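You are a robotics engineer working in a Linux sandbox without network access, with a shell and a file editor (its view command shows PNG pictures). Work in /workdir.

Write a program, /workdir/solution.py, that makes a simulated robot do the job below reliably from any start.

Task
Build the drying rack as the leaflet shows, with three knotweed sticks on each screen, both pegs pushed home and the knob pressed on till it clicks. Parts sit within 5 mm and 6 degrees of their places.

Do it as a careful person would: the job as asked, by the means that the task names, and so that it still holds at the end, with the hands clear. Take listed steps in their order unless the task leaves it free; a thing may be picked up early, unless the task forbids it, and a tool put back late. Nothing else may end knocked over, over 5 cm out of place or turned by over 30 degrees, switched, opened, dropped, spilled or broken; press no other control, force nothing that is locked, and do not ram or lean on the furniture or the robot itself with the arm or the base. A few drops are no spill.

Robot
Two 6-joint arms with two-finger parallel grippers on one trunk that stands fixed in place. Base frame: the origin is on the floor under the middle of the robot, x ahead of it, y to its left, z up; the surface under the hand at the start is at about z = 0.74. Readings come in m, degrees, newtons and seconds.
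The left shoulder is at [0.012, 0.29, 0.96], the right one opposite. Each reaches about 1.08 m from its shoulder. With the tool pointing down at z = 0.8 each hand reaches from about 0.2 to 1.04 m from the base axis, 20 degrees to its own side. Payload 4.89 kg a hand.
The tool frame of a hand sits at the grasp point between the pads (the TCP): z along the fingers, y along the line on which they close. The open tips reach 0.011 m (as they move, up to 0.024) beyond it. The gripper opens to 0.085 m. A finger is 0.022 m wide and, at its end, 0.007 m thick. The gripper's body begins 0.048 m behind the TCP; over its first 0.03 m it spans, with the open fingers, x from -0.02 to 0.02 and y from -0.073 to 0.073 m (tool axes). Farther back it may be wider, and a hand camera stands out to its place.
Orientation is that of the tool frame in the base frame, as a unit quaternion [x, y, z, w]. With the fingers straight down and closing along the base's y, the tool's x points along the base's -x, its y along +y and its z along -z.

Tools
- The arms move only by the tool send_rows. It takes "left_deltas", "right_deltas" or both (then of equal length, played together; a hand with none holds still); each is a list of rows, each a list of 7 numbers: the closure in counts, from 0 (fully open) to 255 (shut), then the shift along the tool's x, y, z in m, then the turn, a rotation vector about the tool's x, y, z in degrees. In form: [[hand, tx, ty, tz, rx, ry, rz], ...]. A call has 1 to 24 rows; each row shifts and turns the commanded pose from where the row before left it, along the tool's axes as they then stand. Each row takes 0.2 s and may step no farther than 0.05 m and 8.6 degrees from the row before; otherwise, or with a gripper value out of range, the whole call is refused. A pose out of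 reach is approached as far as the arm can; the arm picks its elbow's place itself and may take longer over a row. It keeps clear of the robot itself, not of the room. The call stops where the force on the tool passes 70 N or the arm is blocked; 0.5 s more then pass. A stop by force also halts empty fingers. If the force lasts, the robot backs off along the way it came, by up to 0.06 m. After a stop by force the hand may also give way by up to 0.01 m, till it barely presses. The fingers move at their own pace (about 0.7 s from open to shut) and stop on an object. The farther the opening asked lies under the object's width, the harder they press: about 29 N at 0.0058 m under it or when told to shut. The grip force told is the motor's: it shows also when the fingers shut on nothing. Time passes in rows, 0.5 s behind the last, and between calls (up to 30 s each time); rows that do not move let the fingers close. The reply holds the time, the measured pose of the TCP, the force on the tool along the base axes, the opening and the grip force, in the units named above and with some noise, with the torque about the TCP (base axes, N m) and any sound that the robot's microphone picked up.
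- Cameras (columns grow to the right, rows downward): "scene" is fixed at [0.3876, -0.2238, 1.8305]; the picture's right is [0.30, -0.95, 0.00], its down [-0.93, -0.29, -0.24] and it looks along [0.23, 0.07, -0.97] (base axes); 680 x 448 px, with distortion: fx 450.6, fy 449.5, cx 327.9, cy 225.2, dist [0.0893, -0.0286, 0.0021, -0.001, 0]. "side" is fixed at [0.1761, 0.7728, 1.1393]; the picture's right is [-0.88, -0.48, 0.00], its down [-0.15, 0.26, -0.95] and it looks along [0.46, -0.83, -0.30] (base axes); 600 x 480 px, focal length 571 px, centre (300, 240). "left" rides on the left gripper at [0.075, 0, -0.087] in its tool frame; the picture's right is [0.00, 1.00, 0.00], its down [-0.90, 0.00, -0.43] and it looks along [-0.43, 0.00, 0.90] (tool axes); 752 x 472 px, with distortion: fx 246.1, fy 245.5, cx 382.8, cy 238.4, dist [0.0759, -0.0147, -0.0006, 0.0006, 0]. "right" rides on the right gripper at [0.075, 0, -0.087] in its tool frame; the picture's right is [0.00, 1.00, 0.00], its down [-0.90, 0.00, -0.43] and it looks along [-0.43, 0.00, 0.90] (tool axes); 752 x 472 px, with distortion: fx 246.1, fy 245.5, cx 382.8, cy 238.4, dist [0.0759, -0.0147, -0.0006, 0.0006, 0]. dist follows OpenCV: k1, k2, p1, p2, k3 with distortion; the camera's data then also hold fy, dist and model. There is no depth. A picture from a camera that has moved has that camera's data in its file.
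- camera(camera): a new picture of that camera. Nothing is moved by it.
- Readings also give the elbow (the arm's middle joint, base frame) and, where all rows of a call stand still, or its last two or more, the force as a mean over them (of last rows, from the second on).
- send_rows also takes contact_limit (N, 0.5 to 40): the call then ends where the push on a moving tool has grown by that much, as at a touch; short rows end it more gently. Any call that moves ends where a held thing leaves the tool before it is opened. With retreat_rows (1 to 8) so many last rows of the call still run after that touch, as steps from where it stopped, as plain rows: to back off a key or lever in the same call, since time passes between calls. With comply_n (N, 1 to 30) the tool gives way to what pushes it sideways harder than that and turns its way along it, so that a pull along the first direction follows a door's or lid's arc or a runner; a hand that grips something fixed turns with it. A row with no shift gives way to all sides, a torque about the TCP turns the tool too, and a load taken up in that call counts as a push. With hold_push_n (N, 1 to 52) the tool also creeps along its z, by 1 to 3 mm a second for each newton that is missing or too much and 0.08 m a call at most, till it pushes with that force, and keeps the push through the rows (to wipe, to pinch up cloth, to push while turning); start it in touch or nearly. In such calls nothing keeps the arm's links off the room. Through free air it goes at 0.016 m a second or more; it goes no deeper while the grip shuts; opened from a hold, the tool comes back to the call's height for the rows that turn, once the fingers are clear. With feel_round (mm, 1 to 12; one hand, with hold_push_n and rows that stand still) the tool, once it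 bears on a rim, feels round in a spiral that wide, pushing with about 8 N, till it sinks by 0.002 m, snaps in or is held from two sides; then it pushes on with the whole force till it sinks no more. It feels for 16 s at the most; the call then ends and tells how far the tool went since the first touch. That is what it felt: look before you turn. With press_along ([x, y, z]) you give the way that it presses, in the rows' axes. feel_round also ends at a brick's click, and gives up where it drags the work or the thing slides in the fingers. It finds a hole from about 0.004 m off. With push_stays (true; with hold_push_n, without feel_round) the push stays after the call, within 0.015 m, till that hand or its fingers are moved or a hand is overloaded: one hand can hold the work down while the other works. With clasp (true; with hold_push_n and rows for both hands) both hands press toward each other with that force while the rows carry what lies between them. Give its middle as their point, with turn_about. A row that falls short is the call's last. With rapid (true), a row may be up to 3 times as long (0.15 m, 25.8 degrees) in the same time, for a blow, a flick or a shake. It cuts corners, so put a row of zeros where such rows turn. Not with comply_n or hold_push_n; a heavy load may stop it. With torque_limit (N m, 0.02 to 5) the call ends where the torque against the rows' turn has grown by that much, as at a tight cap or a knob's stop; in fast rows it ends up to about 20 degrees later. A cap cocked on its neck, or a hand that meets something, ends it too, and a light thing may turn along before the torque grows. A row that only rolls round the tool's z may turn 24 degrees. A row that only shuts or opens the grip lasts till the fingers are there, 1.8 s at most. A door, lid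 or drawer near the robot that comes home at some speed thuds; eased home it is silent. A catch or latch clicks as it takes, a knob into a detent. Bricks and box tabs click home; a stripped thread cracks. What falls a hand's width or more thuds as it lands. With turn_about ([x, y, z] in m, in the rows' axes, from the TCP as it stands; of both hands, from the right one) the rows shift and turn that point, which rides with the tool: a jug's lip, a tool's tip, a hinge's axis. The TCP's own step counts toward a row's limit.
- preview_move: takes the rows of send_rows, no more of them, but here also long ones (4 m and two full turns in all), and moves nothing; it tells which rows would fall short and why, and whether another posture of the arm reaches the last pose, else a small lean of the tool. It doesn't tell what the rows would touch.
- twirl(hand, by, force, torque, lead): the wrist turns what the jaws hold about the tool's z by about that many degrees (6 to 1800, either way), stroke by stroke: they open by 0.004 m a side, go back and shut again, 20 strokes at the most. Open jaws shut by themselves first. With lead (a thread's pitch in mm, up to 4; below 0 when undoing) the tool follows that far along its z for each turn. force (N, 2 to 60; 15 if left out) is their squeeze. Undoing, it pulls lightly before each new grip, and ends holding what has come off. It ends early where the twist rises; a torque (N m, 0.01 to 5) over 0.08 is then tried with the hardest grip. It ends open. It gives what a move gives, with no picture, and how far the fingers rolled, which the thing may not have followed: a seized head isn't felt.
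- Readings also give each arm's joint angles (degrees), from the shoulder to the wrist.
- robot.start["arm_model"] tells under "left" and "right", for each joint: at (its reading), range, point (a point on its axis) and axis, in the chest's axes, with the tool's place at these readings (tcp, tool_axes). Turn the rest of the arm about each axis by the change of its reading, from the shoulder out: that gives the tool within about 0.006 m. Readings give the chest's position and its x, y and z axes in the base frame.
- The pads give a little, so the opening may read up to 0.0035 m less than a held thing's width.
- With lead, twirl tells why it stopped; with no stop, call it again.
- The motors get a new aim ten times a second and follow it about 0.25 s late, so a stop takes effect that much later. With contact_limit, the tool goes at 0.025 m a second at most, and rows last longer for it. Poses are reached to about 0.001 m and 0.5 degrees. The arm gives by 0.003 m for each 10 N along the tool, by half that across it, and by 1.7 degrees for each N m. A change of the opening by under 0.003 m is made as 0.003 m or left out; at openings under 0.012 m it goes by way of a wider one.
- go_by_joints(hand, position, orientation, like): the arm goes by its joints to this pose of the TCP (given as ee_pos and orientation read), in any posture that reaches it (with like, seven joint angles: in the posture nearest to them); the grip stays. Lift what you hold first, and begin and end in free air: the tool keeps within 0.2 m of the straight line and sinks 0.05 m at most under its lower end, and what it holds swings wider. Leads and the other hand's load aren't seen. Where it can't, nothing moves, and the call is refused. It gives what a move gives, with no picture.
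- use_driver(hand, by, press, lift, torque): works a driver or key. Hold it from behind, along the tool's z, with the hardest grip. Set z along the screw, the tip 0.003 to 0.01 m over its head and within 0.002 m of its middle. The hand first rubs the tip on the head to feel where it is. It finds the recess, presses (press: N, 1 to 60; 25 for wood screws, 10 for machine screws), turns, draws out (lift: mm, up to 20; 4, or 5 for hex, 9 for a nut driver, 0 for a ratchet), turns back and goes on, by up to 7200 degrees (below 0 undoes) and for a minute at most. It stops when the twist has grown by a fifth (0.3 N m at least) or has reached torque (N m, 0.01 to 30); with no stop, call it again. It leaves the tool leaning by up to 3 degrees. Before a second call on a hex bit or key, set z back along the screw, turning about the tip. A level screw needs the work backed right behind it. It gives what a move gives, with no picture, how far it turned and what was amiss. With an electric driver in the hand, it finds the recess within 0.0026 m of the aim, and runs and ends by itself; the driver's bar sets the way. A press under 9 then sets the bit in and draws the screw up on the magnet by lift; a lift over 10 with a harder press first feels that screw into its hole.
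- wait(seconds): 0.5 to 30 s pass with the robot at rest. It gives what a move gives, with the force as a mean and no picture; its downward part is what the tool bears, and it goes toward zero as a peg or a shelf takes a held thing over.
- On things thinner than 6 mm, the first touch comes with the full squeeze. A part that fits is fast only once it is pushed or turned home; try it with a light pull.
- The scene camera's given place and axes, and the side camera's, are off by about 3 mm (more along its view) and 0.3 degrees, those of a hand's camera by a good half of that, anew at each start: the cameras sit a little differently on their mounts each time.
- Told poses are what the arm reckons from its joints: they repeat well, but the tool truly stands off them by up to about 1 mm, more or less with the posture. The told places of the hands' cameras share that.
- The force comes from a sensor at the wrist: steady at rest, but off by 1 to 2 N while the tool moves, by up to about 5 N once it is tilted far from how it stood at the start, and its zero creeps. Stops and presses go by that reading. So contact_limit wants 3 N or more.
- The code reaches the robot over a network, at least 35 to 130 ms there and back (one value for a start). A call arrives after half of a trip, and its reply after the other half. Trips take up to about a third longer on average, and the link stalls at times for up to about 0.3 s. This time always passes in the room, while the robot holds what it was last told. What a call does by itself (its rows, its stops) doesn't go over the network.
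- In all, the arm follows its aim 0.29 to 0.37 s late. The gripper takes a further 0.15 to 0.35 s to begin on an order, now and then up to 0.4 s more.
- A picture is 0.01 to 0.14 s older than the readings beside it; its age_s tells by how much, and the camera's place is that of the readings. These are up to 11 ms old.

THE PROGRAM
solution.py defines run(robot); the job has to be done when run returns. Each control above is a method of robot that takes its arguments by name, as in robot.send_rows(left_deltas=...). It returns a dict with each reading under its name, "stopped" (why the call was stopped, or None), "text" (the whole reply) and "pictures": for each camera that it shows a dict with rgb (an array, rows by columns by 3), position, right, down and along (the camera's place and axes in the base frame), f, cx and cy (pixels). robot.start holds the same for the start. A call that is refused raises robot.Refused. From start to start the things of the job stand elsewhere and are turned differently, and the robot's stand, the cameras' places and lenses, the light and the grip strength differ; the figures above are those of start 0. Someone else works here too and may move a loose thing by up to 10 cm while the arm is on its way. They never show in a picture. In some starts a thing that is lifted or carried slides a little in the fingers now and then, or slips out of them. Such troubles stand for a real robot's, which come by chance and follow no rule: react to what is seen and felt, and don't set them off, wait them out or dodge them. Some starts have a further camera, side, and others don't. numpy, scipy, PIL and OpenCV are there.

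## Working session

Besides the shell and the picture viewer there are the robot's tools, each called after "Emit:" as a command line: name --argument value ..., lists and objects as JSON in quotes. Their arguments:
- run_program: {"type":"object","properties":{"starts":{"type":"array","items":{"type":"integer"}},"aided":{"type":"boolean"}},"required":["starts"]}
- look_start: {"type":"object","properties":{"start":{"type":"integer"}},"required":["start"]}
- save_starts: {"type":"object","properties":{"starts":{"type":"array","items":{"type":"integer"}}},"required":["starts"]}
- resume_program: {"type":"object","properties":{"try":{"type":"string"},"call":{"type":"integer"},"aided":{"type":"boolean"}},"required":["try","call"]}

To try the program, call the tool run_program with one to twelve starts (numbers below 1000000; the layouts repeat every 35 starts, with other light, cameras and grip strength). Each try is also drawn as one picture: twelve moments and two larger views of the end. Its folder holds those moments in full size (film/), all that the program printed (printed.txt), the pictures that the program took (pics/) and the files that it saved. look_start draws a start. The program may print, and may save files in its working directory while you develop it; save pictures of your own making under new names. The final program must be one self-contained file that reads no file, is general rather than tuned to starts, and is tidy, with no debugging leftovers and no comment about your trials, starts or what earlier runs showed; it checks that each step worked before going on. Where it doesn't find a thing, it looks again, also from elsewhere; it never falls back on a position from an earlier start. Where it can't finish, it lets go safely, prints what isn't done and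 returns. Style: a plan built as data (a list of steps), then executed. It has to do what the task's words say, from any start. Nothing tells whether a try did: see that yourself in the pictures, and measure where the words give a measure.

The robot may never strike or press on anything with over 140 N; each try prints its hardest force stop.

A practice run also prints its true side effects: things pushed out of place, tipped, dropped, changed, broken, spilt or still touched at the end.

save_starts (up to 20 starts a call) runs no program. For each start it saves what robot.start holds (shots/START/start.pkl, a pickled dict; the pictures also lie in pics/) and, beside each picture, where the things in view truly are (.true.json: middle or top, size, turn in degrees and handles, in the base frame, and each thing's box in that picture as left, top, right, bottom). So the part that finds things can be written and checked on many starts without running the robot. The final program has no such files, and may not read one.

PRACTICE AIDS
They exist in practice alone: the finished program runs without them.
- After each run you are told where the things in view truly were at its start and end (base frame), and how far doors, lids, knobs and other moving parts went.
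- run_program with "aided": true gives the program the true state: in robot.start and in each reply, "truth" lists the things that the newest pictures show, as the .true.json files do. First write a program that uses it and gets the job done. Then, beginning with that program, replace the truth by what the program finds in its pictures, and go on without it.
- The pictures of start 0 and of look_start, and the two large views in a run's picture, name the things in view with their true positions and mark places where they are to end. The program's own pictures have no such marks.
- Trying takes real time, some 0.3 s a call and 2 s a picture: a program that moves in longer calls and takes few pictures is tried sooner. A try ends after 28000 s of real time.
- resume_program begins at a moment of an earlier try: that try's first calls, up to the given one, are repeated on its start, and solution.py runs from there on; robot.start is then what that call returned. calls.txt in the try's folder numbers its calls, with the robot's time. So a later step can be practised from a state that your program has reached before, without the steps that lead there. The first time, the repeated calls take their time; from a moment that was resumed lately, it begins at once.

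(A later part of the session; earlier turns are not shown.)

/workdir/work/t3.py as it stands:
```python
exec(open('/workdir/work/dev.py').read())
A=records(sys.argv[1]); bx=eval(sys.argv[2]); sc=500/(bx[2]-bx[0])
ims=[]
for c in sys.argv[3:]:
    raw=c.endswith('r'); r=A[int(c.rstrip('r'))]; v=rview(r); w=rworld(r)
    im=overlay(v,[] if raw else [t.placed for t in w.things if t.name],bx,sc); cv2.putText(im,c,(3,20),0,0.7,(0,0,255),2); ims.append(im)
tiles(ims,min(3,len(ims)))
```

```bash
cd /workdir; grep -E "STEP|choice|SETBACK|refit stick|STOP|check|seated|load|settled|UNSAFE" runs/027_start173/log.txt | awk '/STEP fit the middle stick/{f=1} f' | cut -c1-170 | head -30; echo ...; tail -12 runs/027_start173/log.txt | cut -c1-200
```

```text
[103] STEP fit the middle stick of the bottom screen cpu 40 real 342
[103] choice right wanted 1.4 grasp 0 spin 1 opening 30 seat 12
[107] refit stick e0.56 c0.87 n122 at [684.9, -399.0, 757.4] h5.2 d[2.3, 2.6, 1.1] r[-0.0, 0.6, 3.2]
[107] refit stick e0.55 c0.87 n121 at [685.0, -399.0, 757.1] h5.3 d[2.3, 2.6, 0.8] r[-0.1, 0.9, 3.2]
[107] refit stick e0.56 c0.87 n122 at [685.0, -399.0, 757.2] h-174.8 d[2.4, 2.6, 0.8] r[-0.7, -0.1, -176.8]
[107] settled e0.00 c0.00 n0 at [685.3, -399.0, 756.8] h5.3 d[0.3, 0.0, -0.6] r[0.0, -0.5, 0.0]
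[112] refit stick e0.38 c0.82 n91 at [684.8, -399.0, 805.9] h-174.5 d[-0.6, -0.4, -0.9] r[-0.1, 1.2, -0.0]
[112] refit stick e0.45 c0.87 n91 at [684.2, -399.3, 803.6] h-174.8 d[-1.2, -0.6, -3.2] r[-0.5, 5.0, -0.3]
[112] refit stick e0.52 c0.89 n91 at [684.0, -399.3, 802.4] h-174.7 d[-1.4, -0.6, -4.4] r[-0.7, 6.7, -0.2]
[112] load [ 1.5  0.4 -4.4  0.  -6.7 -0.2] 0.52
[112] SETBACK fit the middle stick of the bottom screen the stick sits badly in the fingers
[112] STEP fit the middle stick of the bottom screen cpu 45 real 367
[117] choice right wanted 1.4 grasp 0 spin 0 opening 30 seat 12
[121] refit stick e0.57 c0.86 n122 at [686.6, -399.1, 758.1] h-174.0 d[0.7, -0.0, 0.8] r[-0.0, 0.3, 0.8]
[121] refit stick e0.57 c0.86 n120 at [686.6, -399.1, 758.0] h-173.9 d[0.7, 0.0, 0.7] r[-0.0, 0.3, 0.8]
[121] refit stick e0.57 c0.86 n122 at [686.6, -399.1, 758.0] h6.0 d[0.7, 0.0, 0.7] r[-0.5, -0.1, -179.2]
[121] settled e0.00 c0.00 n0 at [687.0, -399.1, 756.8] h-174.0 d[0.5, 0.0, -1.3] r[-0.1, -0.4, -0.0]
[126] refit stick e0.39 c0.82 n92 at [686.9, -399.6, 805.7] h-173.9 d[0.3, -0.2, -0.5] r[-0.2, 1.2, 0.0]
[126] refit stick e0.44 c0.87 n92 at [686.6, -399.8, 803.4] h-174.2 d[-0.0, -0.4, -2.9] r[-0.5, 4.6, -0.2]
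[126] refit stick e0.51 c0.89 n92 at [686.5, -399.8, 801.5] h-174.2 d[-0.0, -0.5, -4.7] r[-0.7, 6.4, -0.3]
[126] load [ 0.1  0.5 -4.7  0.  -6.4 -0.3] 0.51
[126] SETBACK fit the middle stick of the bottom screen the stick sits badly in the fingers
[126] STEP fit the middle stick of the bottom screen cpu 49 real 403
[131] choice right wanted 1.4 grasp 0 spin 0 opening 20 seat 12
[134] refit stick e0.58 c0.87 n122 at [687.7, -398.8, 757.3] h-173.3 d[0.9, 0.4, 0.8] r[-0.0, 0.4, 0.9]
[134] refit stick e0.58 c0.87 n120 at [687.7, -398.8, 757.2] h-173.3 d[0.9, 0.4, 0.7] r[-0.1, 0.5, 0.9]
[134] refit stick e0.58 c0.86 n122 at [687.8, -398.8, 757.2] h6.7 d[1.0, 0.4, 0.7] r[-0.6, -0.1, -179.1]
[134] settled e0.00 c0.00 n0 at [688.0, -398.8, 756.8] h-173.3 d[0.3, 0.0, -0.5] r[0.1, -0.6, 0.0]
[139] refit stick e0.39 c0.82 n91 at [687.7, -399.7, 805.6] h-173.3 d[-0.5, -0.3, -0.9] r[-0.1, 1.0, 0.1]
[139] refit stick e0.45 c0.88 n91 at [687.4, -399.9, 803.0] h-173.6 d[-0.9, -0.6, -3.5] r[-0.6, 4.7, -0.3]
...
[223] refit stick e0.52 c0.88 n92 at [593.1, -163.4, 947.5] h-119.8 d[-0.1, -0.1, -0.1] r[-0.1, 0.1, 0.0]
[223] refit stick e0.52 c0.87 n92 at [592.4, -163.8, 949.2] h-119.7 d[-0.8, -0.5, 1.6] r[0.3, -0.2, 0.1]
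[223] refit stick e0.53 c0.86 n93 at [591.7, -164.5, 950.4] h-119.9 d[-1.5, -1.1, 2.8] r[-0.3, 0.2, -0.1]
[223] load [ 0.1 -0.1 -0.1 -0.  -0.1  0.1] 0.52
[223] rack e0.48 c0.00 n385 at [593.1, -162.9, 771.4] h-119.6 d[0.2, -0.3, -0.6] r[-0.1, -0.2, 0.1]
[223] refit bottom screen e0.52 c0.64 n417 at [593.0, -163.2, 787.1] h-119.6 d[-0.6, -0.0, -0.0] r[-0.0, -0.0, -0.0]
[223] SETBACK fit the middle stick of the bottom screen the stick sits badly in the fingers
[225]   mv r 16  t 350.8 [672.6, -399.6, 830.5] err [0.7, 0.0, 0.1] 0.17 F [-0.2, -0.1, -0.1] w 8.9 M [0.03, -0.02, 0.02] STOP stopped in row 16 (right hand): the held thing left the tool; the command
[225] UNSAFE the stick has slipped out of the fingers
[227]   mv r 14  t 354.4 [360.3, -699.6, 1100.5] err [0.3, 0.4, 0.5] 0.41 F [0.1, 0.5, -0.5] w 8.9 M [-0.05, 0.03, -0.01] 
[227] UNSAFE the stick has slipped out of the fingers
[227] END cpu 83 real 711
```

```bash
cd /workdir; grep " mv " runs/027_start155/log.txt | awk -F'[][]' '$2>=355 && $2<=382' | cut -c1-150; python work/t3.py 027_start155 "(300,130,480,300)" 359r 362r 364r 368r 373r 377r
```

```text
[355]   mv l 1  t 554.2 [374.8, 285.2, 801.6] err [-0.9, 0.3, -0.3] 0.29 F [-0.6, 0.1, 0.6] w 28.0 M [0.0, -0.1, 0.04] 
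[356]   mv l 1 {'contact_limit': 6} t 555.9 [373.3, 280.6, 776.6] err [-1.2, -0.1, -0.6] 0.25 F [-0.8, -0.4, 0.8] w 27.6 M [0.08, -0.16, 0.05] 
[357]   mv l 1  t 557.2 [373.4, 280.8, 776.6] err [-0.7, 0.1, -0.4] 0.49 F [-1.1, -0.8, 0.8] w 14.0 M [0.11, -0.19, 0.06] 
[358]   mv l 2  t 558.3 [373.5, 280.9, 826.4] err [0.1, 0.1, -0.2] 0.11 F [-0.7, -0.2, 0.4] w 14.0 M [0.07, -0.12, 0.0] 
[361]   mv l 15  t 562.4 [537.3, -35.0, 966.7] err [1.0, 0.2, -0.0] 0.29 F [-1.2, 0.0, 0.7] w 14.0 M [0.05, -0.19, 0.02] 
[363]   mv l 1  t 563.8 [535.6, -48.3, 957.8] err [0.6, 0.2, -0.2] 0.31 F [-1.1, 0.3, 0.6] w 14.0 M [0.01, -0.17, 0.01] 
[365]   mv l 1  t 565.2 [535.1, -51.7, 958.7] err [0.6, 0.8, 0.2] 0.3 F [-0.6, -0.1, 0.2] w 14.0 M [0.11, -0.16, 0.02] 
[366]   mv l 5 {'contact_limit': 3.5} t 566.6 [534.7, -53.9, 958.7] err [1.2, 5.5, 0.4] 0.3 F [-0.4, 1.9, 0.4] w 14.0 M [0.11, -0.17, 0.02] STOP stopp
[367]   mv l 1  t 567.5 [533.8, -53.0, 958.7] err [-0.7, -0.5, 0.2] 0.59 F [-0.4, 0.5, 0.8] w 14.0 M [0.11, -0.14, 0.02] 
[369]   mv l 1  t 568.9 [532.1, -45.3, 955.3] err [0.1, 0.3, -0.5] 0.34 F [-0.4, -0.5, -1.5] w 14.0 M [0.18, -0.17, 0.05] 
[370]   mv l 5 {'contact_limit': 3.5} t 570.5 [531.3, -52.2, 955.1] err [0.2, 0.3, -0.7] 0.37 F [1.1, 1.3, 0.5] w 14.0 M [0.07, -0.15, 0.09] 
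[371]   mv l 1  t 572.5 [530.9, -52.6, 955.2] err [-0.3, -0.2, -0.4] 0.24 F [-1.1, -0.3, 0.6] w 20.8 M [0.06, -0.19, 0.02] 
[372]   mv l 2  t 573.6 [532.1, -43.8, 999.9] err [-0.1, -0.2, 0.6] 0.0 F [-1.1, -0.8, 0.6] w 20.8 M [0.15, -0.18, 0.0] 
[374]   mv l 1  t 575.8 [532.1, -44.0, 999.7] err [-0.0, -0.4, 0.2] 0.0 F [-1.3, -0.9, 1.0] w 73.6 M [0.17, -0.21, 0.0] 
[376]   mv l 14  t 579.4 [529.1, -80.1, 1008.7] err [-0.3, 0.0, -0.0] 0.15 F [-0.7, -0.2, 0.1] w 73.6 M [0.02, -0.13, 0.0] 
[378]   mv l 1  t 580.6 [528.1, -78.2, 984.0] err [-0.1, -0.4, 0.3] 0.19 F [-0.6, -0.4, 0.1] w 74.0 M [0.06, -0.12, 0.0] 
[379]   mv l 1 {'contact_limit': 6} t 582.3 [528.4, -78.1, 958.4] err [0.2, -0.4, -0.3] 0.19 F [-0.6, -0.4, 0.6] w 73.6 M [0.07, -0.13, 0.01] 
[380]   mv l 1  t 584.0 [529.2, -77.9, 965.9] err [0.9, -0.1, 7.3] 0.35 F [-0.5, 0.8, 14.4] w 20.4 M [0.15, -0.14, -0.06] 
[381]   mv l 1  t 586.4 [529.2, -78.1, 966.4] err [0.0, -0.2, 0.5] 0.0 F [-0.7, -0.1, -0.1] w 50.0 M [0.02, -0.14, -0.02] 
[382]   mv l 2  t 587.4 [528.9, -77.7, 1008.5] err [-0.3, 0.3, -7.9] 0.0 F [-1.0, -0.5, 0.0] w 50.0 M [0.08, -0.17, -0.01] 
```

View /workdir/work/m.png

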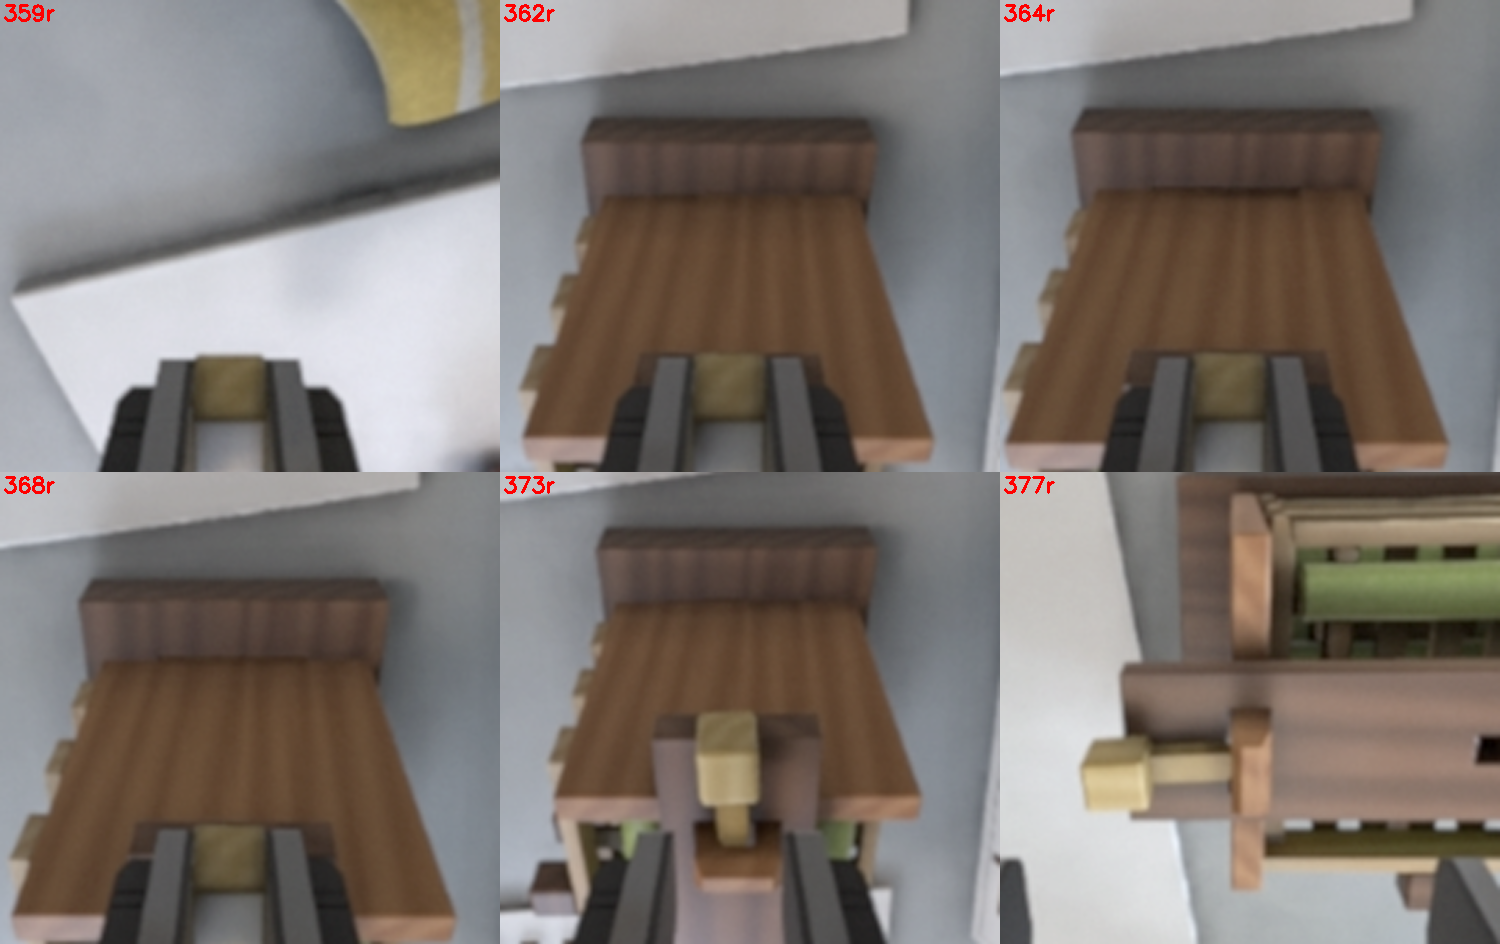

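```bash
cd /workdir; grep -E "STEP|choice|SETBACK|found peg|STOP|check|pinched|seated|load" runs/027_start155/log.txt | awk -F'[][]' '$2>=438' | cut -c1-130 | head -60
```

```text
[438] found peg e0.44 c0.52 n113 at [388.6, 399.4, 743.9] h-83.9
[438] choice right wanted 1.4 grasp 0 spin 0 opening 28 seat 0
[447] load [ 0.6 -0.1 -0.2  0.   0.7 -0.1] 0.55
[454]   mv r 5 {'contact_limit': 3.5} t 695.4 [534.0, -48.1, 965.0] err [4.5, 9.6, 10.2] 0.76 F [-0.5, 1.5, 6.1] w 14.0 M [0.1, -0
[454] seated [  8.1   3.2 -11.8  -6.4  10.5   5.2]
[458]   mv r 5 {'contact_limit': 3.5} t 698.7 [533.4, -46.9, 964.6] err [3.6, 8.3, 10.0] 0.6 F [0.1, 1.8, 5.7] w 14.0 M [0.04, -0.
[458] seated [  6.7   2.5 -11.5  -8.5   3.5   4.8]
[462]   mv r 5 {'contact_limit': 3.5} t 702.0 [533.3, -44.9, 964.3] err [3.6, 9.2, 10.0] 0.36 F [0.3, 0.9, 6.3] w 14.0 M [0.04, -0
[462] seated [  7.5   2.5 -11.6  -1.4   0.7  -6.2]
[466]   mv r 5 {'contact_limit': 3.5} t 705.3 [533.5, -52.1, 965.2] err [2.4, 12.0, 9.2] 0.75 F [1.1, 3.9, 4.3] w 14.0 M [0.1, -0.
[466] seated [ 10.7   0.8 -10.8  -2.8  12.7  -1.3]
[470]   mv r 5 {'contact_limit': 3.5} t 708.3 [533.9, -50.8, 964.8] err [4.8, 6.1, 10.0] 0.44 F [-2.2, 2.6, 4.8] w 14.0 M [0.17, -
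[470] seated [  4.7   4.  -11.   -5.9  -4.1   2.6]
[474]   mv r 5 {'contact_limit': 3.5} t 711.6 [534.4, -53.1, 965.1] err [2.1, 11.2, 9.5] 0.85 F [0.8, 4.8, 4.0] w 14.0 M [0.18, -0
[474] seated [  9.7   0.2 -11.1  -3.5  13.6  -4.6]
[474] SETBACK fit the first peg the peg does not go in
[475]   mv r 2 {'contact_limit': 10} t 712.8 [534.5, -52.4, 965.3] err [-1.2, -8.5, -2.9] 0.85 F [0.1, 3.4, 0.7] w 14.0 M [0.22, -
[475] STEP fit the first peg cpu 119 real 1352
[480] choice right wanted 1.4 grasp 0 spin 0 opening 20 seat 0
[489] load [ 0.5  0.2 -0.2  0.   0.6  0.1] 0.55
[496]   mv r 5 {'contact_limit': 3.5} t 740.2 [533.9, -46.8, 964.4] err [3.7, 8.4, 10.0] 0.43 F [-1.7, 1.8, 5.7] w 14.0 M [-0.02, 
[496] seated [  6.8   2.6 -11.4  -5.7  -3.1  -3.8]
[500]   mv r 5 {'contact_limit': 3.5} t 743.6 [533.9, -52.5, 965.4] err [2.8, 11.3, 9.5] 0.97 F [0.3, 4.1, 3.7] w 14.0 M [0.1, -0.
[500] seated [ 10.1   1.3 -11.1  -6.4  15.5   2.7]
[504]   mv r 5 {'contact_limit': 3.5} t 746.6 [534.5, -50.4, 965.0] err [5.4, 6.6, 10.3] 0.26 F [-1.7, 2.2, 4.1] w 14.0 M [0.15, -
[504] seated [  5.3   4.4 -11.5   0.4  -2.9  -3.5]
[508]   mv r 5 {'contact_limit': 3.5} t 749.9 [532.8, -52.6, 965.2] err [1.5, 11.8, 9.4] 0.88 F [1.1, 5.6, 2.5] w 14.0 M [0.14, -0
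[508] seated [ 10.4  -0.2 -11.1  -8.4  12.8   1.7]
[512]   mv r 5 {'contact_limit': 3.5} t 753.2 [533.1, -50.9, 965.4] err [4.7, 7.3, 10.5] 0.61 F [0.4, 3.3, 2.4] w 14.0 M [0.15, -0
[512] seated [  5.9   3.7 -11.7  -8.7  -6.   -0.7]
[516]   mv r 5 {'contact_limit': 3.5} t 756.6 [533.2, -46.1, 964.4] err [4.4, 9.0, 10.0] 0.33 F [1.2, 1.3, 6.4] w 14.0 M [-0.07, -
[516] seated [  7.5   3.2 -11.6  -5.5   1.6  -1.3]
[516] SETBACK fit the first peg the peg does not go in
[517]   mv r 2 {'contact_limit': 10} t 757.7 [532.9, -46.2, 964.5] err [1.4, -11.9, -1.8] 0.6 F [-0.8, 1.2, 2.2] w 14.0 M [-0.04, 
[517] STEP fit the first peg cpu 123 real 1488
[522] choice left wanted 1.4 grasp 0 spin 0 opening 28 seat 0
[529] SETBACK fit the first peg the peg is not where it was
[529] STEP fit the first peg cpu 124 real 1523
[555] found peg e0.41 c0.59 n108 at [389.2, 400.2, 743.9] h-84.2
[555] choice left wanted 1.4 grasp 0 spin 0 opening 28 seat 0
[561] SETBACK fit the first peg the peg is not where it was
[561] STEP fit the first peg cpu 129 real 1592
[611] found peg e0.44 c0.53 n113 at [388.8, 395.3, 743.9] h-82.2
[611] choice left wanted 1.4 grasp 0 spin 0 opening 28 seat 0
[617] SETBACK fit the first peg the peg is not where it was
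[617] STEP fit the first peg cpu 140 real 1729
[642] found peg e0.44 c0.61 n103 at [388.3, 400.2, 743.9] h-83.5
[642] choice left wanted 1.4 grasp 0 spin 0 opening 28 seat 0
[648] SETBACK fit the first peg the peg is not where it was
[648] STEP fit the first peg cpu 146 real 1808
[698] found peg e0.43 c0.52 n113 at [388.2, 394.2, 752.9] h-82.8
[698] choice left wanted 1.4 grasp 0 spin 0 opening 28 seat 0
[704] SETBACK fit the first peg the peg is not where it was
```

View /workdir/runs/027_start155/film.png

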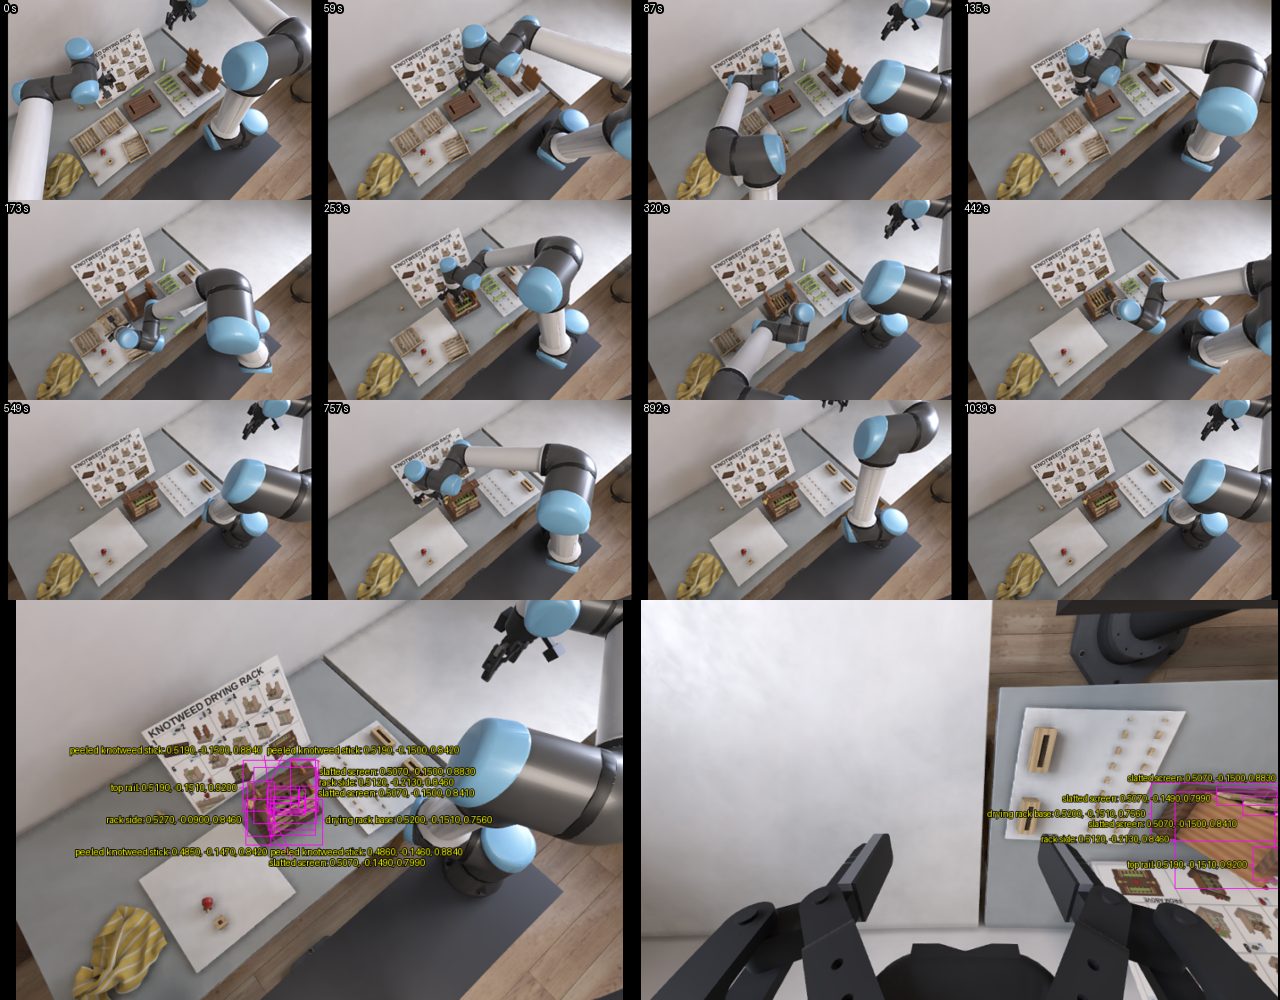

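```bash
cd /workdir; wc -l src/*.py
```

```text
  180 src/a_geo.py
   93 src/b_shapes.py
  272 src/c_vis.py
  219 src/d_find.py
  162 src/e_arm.py
  137 src/f_plan.py
  155 src/g_world.py
  178 src/h_choose.py
  148 src/i_look.py
  280 src/j_job.py
  124 src/z_dev.py
 1948 total
```

```bash
cd /workdir; cat src/a_geo.py src/b_shapes.py
```

```text
import copy
import itertools
from collections import Counter
from dataclasses import dataclass, field
from functools import lru_cache, partial, reduce

import cv2
import numpy as np
from numpy.linalg import inv
from scipy.spatial import ConvexHull
from scipy.spatial.transform import Rotation

MM = 0.001
X, Y, Z = np.eye(3)


# ---------------------------------------------------------------------------
# Poses: 4 x 4 matrices in metres; angles are given in degrees
# ---------------------------------------------------------------------------

def pose(position=(0, 0, 0), rotation=np.eye(3)):
    T = np.eye(4)
    T[:3, :3], T[:3, 3] = rotation, position
    return T


def shift(x=0.0, y=0.0, z=0.0):
    """A pure translation, given in millimetres."""
    return pose(np.array([x, y, z]) * MM)


def turn(axis, degrees):
    return pose(rotation=cv2.Rodrigues(np.asarray(axis, float) * np.radians(degrees))[0])


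def apply(T, points):
    return points @ T[:3, :3].T + T[:3, 3]


def unit(v):
    return v / np.maximum(np.linalg.norm(v, axis=-1, keepdims=True), 1e-12)


def rotvec(R):
    return Rotation.from_matrix(R[:3, :3]).as_rotvec()


def heading(v):
    return float(np.degrees(np.arctan2(v[1], v[0])))


def nudged(T, twist):
    """T after a shift and a turn (radians) along its own axes."""
    return T @ pose(twist[:3], cv2.Rodrigues(np.asarray(twist[3:], float))[0])


def twist_between(A, B):
    D = inv(A) @ B
    return np.r_[D[:3, 3], rotvec(D)]


def apart(A, B):
    """Distance in millimetres and angle in degrees between two poses."""
    twist = twist_between(A, B)
    return np.linalg.norm(twist[:3]) / MM, np.degrees(np.linalg.norm(twist[3:]))


def between(A, B, share):
    return nudged(A, share * twist_between(A, B))


def swept(*poses, stride):
    """The poses, with so many in between that no step is over `stride` millimetres or 7.5 degrees."""
    result = [poses[0]]
    for a, b in zip(poses, poses[1:]):
        distance, angle = apart(a, b)
        count = int(max(distance / stride, angle / 7.5)) + 1
        result += [between(a, b, (k + 1) / count) for k in range(count)]
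    return result


# ---------------------------------------------------------------------------
# Shapes: unions of convex pieces, with points sampled along their edges
# ---------------------------------------------------------------------------

def span(value):
    return (-value, value) if np.isscalar(value) else value


def box(x, y, z):
    """Corners of a box; each extent is a (low, high) pair or a half width."""
    return np.array(list(itertools.product(span(x), span(y), span(z))), float)


def loft(*boxes):
    return np.vstack([box(*b) for b in boxes])


def lathe(*rings, sides=24):
    """Points of a convex body of revolution about z, from (radius, z) rings."""
    a = np.linspace(0, 2 * np.pi, sides, endpoint=False)
    return np.vstack([np.c_[r * np.cos(a), r * np.sin(a), np.full(sides, z)] for r, z in rings])


def mirrored(pieces, axis):
    return list(pieces) + [p * (1 - 2 * axis) for p in pieces]


class Shape:
    """Built from point clouds in millimetres, one for each convex piece. A plain one is mere ground in pictures."""

    def __init__(self, pieces, spacing=3.0, plain=False):
        self.plain = plain
        self.corners = [np.asarray(p, float) * MM for p in pieces]
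        planes, samples = [], []
        for index, points in enumerate(self.corners):
            hull = ConvexHull(points)
            planes.append(np.unique(hull.equations.round(7), axis=0))
            samples += [(index, *s) for s in self._edge_samples(hull, spacing * MM)]
        most = max(map(len, planes))
        self.planes = np.array([np.vstack([p] + [p[:1]] * (most - len(p))) for p in planes])
        owner, point, tangent, first, second = (np.array(c) for c in zip(*samples))
        self.skeleton = np.vstack([point, [p.mean(0) for p in self.corners]])
        exposed = np.ones(len(point), bool)
        for probe in (first - second, second - first, first + second):
            depth = self.distances(point + 0.1 * MM * unit(probe))
            depth[np.arange(len(point)), owner] = 1.0
            exposed &= depth.min(1) > 1e-6
        self.points, self.tangents = point[exposed], tangent[exposed]
        self.faces = np.stack([first[exposed], second[exposed]], 1)
        self.creased = (first * second).sum(1)[exposed] < np.cos(np.radians(50))
        every = np.vstack(self.corners)
        self.low, self.high = every.min(0), every.max(0)
        self.middle = (self.low + self.high) / 2
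        self.radius = np.linalg.norm(every - self.middle, axis=1).max()

    @staticmethod
    def _edge_samples(hull, spacing):
        normals = hull.equations[:, :3]
        for facet, neighbours in enumerate(hull.neighbors):
            for corner, other in enumerate(neighbours):
                if other > facet and normals[facet] @ normals[other] < 0.9999:
                    a, b = hull.points[np.delete(hull.simplices[facet], corner)]
                    count = int(np.linalg.norm(b - a) / spacing + 0.87) or 1
                    for share in (np.arange(count) + 0.5) / count:
                        yield a + share * (b - a), unit(b - a), normals[facet], normals[other]

    def distances(self, points):
        """For each point and piece a lower bound of the distance; negative inside."""
        flat = self.planes.reshape(-1, 4)
        return (points @ flat[:, :3].T + flat[:, 3]).reshape(len(points), *self.planes.shape[:2]).max(2)

    def box_distance(self, points):
        return np.maximum(self.low - points, points - self.high).max(-1)

    def cast(self, eye, rays):
        """How many ray lengths from the eye each ray first meets the shape; inf if never."""
        reach = np.full(len(rays), np.inf)
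        near = np.linalg.norm(np.cross(unit(rays), self.middle - eye), axis=1) <= self.radius
        if near.any():
            flat = self.planes.reshape(-1, 4)
            slope = (rays[near] @ flat[:, :3].T).reshape(-1, *self.planes.shape[:2])
            slope[np.abs(slope) < 1e-12] = 1e-12
            t = -(flat[:, :3] @ eye + flat[:, 3]).reshape(self.planes.shape[:2]) / slope
            enter = np.where(slope < 0, t, 0.0).max(2)
            leave = np.where(slope > 0, t, np.inf).min(2)
            reach[near] = np.where((0 < enter) & (enter < leave), enter, np.inf).min(1)
        return reach


def gap(shape, T, other, U, enough=0.02):
    """A lower bound of the distance between two placed shapes, capped at `enough`."""
    least = enough
    if np.linalg.norm(apply(T, shape.middle) - apply(U, other.middle)) < shape.radius + other.radius + enough:
        for a, b, into in ((shape, other, inv(U) @ T), (other, shape, inv(T) @ U)):
            points = apply(into, a.skeleton)
            points = points[b.box_distance(points) < least]
            if len(points):
                least = min(least, b.distances(points).min())
    return least


# ---------------------------------------------------------------------------
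# The parts and the hand, in millimetres
# ---------------------------------------------------------------------------

TABLE_Z = 0.740
MAT_Z = 0.749
SLOT_X = 66.4
SIDE_HEIGHT = 141.5
RUNNER_TOPS = (15.1, 57.3, 99.5)
NOTCH_PITCH = 34.0


def plate(length, width, z, holes):
    """A plate with square-cornered holes along x, each (centre, half length, half width)."""
    pieces, x = [], -length
    for centre, half, across in holes:
        pieces += [box((x, centre - half), width, z), *mirrored([box((centre - half, centre + half), (across, width), z)], Y)]
        x = centre + half
    return pieces + [box((x, length), width, z)]


def side_pieces():
    """Origin between the lower shoulders, runners towards +x."""
    pieces = [box(5, 55, (0, SIDE_HEIGHT)), loft((5, 30, (-20.5, 0)), (3, 28, (-24.5, -24.5))),
              box(5, 12, (SIDE_HEIGHT, 153.1)), *mirrored([box(5, (4.7, 12), (153.1, 163))], Y),
              loft((5, 12, (163, 168)), (2.6, 9.5, (172.5, 172.5)))]
    return pieces + [loft(((5, 13), 55, (z - 7, z - 2.4)), ((5, 13), 50.3, (z, z))) for z in RUNNER_TOPS]


def screen_pieces():
    """Origin under the middle notch, pull towards -y."""
    half = [loft(((52, 60), (-55.6, 46), (0, 12)), ((54, 58), (55, 55), (2, 10))),
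            *(box((x - 4.9, x + 4.9), (-55.6, 47), (0.5, 4)) for x in (18, 36)),
            *mirrored([box((33.2, 38.8), y, (4, 11.8)) for y in ((8.9, 25.1), (42.9, 46.5))], Y)]
    return [box(69, (-61.1, -55.6), (0, 22)), box(7.5, (-78.7, -61.1), (3.4, 20.7)),
            box(4.9, (-55.6, 47), (0.5, 4)), box(52, (47, 53), (0, 9.2)), *mirrored(half, X)]


HALF_TURN = turn(Z, 180)
BASE = Shape(plate(95, 62, (-32, 0), [(-SLOT_X, 5.7, 30.7), (SLOT_X, 5.7, 30.7)]), 4)
SIDE = Shape(side_pieces())
SCREEN = Shape(screen_pieces())
STICK = Shape([lathe((radius, -end), (radius, end))[:, [2, 0, 1]] for radius, end in ((7.8, 48.8), (3.8, 49.1))])
RAIL = Shape(plate(100, 22, (0, 12), [(-SLOT_X, 5.8, 13), (0, 4.4, 4.4), (SLOT_X, 5.8, 13)]), 2)
PEG = Shape([box((-15.2, 0), 6.5, (-3.9, 13.6)), loft(((0, 20.3), 3.9, 3.9), ((26.2, 26.2), 2.5, 2.5))], 1.2)
KNOB = Shape([lathe((2.9, -10.1), (4, -8.1), (4, 0)), lathe((10.9, 0), (10.9, 2), (8, 8.2)),
              lathe((8, 8.2), (13.8, 14), (13.8, 25), (11.7, 27.4))], 1.5)
KNOB_HOLDER = Shape(plate(15, 15, (0, 12), [(0, 4.6, 4.6)]), 2)
SIDE_HOLDER = Shape([box(18, 43, (-25, -0.5))], 5)
LEAFLET = Shape([apply(turn(Y, 30), box((0, 2), 210, (0, 300)))], 8, plain=True)
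TABLE = Shape([box(2000, 2000, (-100, 0))], 2000, plain=True)
CLEATS = Shape(mirrored(mirrored([box((27.5, 33), (9, 22), (-8, -2))], X), Y), plain=True)
MATS = [Shape([box(150, half, 4.5)], 8, plain=True) for half in (153, 143.5)]

CAMERA_MOUNT = pose((0.075, 0, -0.087), np.array([[0, 1, 0], [-0.9031, 0, -0.4294], [-0.4294, 0, 0.9031]]).T)
FULL_OPENING = 85.2


def tip_depth(opening):
    """How far the fingertips reach beyond the TCP; the pads swing on a link."""
    return np.sqrt(57.5 ** 2 - (opening / 2 - 5.6) ** 2) - 33.0


def pad_pieces(opening):
    inner, tip = opening / 2, tip_depth(opening)
    return mirrored([loft((11, (inner, inner + 6.5), (tip - 37.5, tip - 1.5)), (9.5, (inner, inner + 6.5), (tip, tip)))], Y)


OPEN_PADS = Shape([p + (0.15, 0, 0.5) for p in pad_pieces(FULL_OPENING)], 1)


@lru_cache(maxsize=None)
def hand_shapes(opening):
    """The fingertips and the rest of the hand, in the tool's frame."""
    inner, tip = opening / 2, tip_depth(opening)
    swing = 0.8 * (1 - opening / FULL_OPENING) - 0.12
    knuckle = (30.6 + 31.7 * np.cos(swing), -83.5 + 31.7 * np.sin(swing))
    pivot, heel = (inner + 7.5, tip - 44.5), (inner + 25.5, tip - 51)

    def joints(half_width, *centres):
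        return np.vstack([lathe((6.5, -half_width), (6.5, half_width), sides=8)[:, [2, 0, 1]] + (0, *c) for c in centres])

    def prism(half_width, *corners):
        return np.array([(x, y, z) for x, z in corners for y in span(half_width)])

    backing = box(11, (inner + 6.5, inner + 12.5), (tip - 40, tip - 6))
    links = [np.vstack([joints(15, pivot), joints(20, (13.2, -77.5))]), joints(15, pivot, heel, knuckle, (30.6, -83.5))]
    body = [loft((14, 15, (-48, -48)), (14, 39, (-98, -80))), lathe((38, -97), (38, -145), sides=12),
            box((-54, -30), 16, (-118, -82))]
    camera = [prism(13, (62, -93), (87, -81), (97, -101), (72, -113)), prism(6, (36, -108), (36, -121), (70, -94), (74, -104))]
    return Shape([*pad_pieces(opening), *mirrored([backing], Y)], 3), Shape([*mirrored(links, Y), *body, *camera], 6)
```

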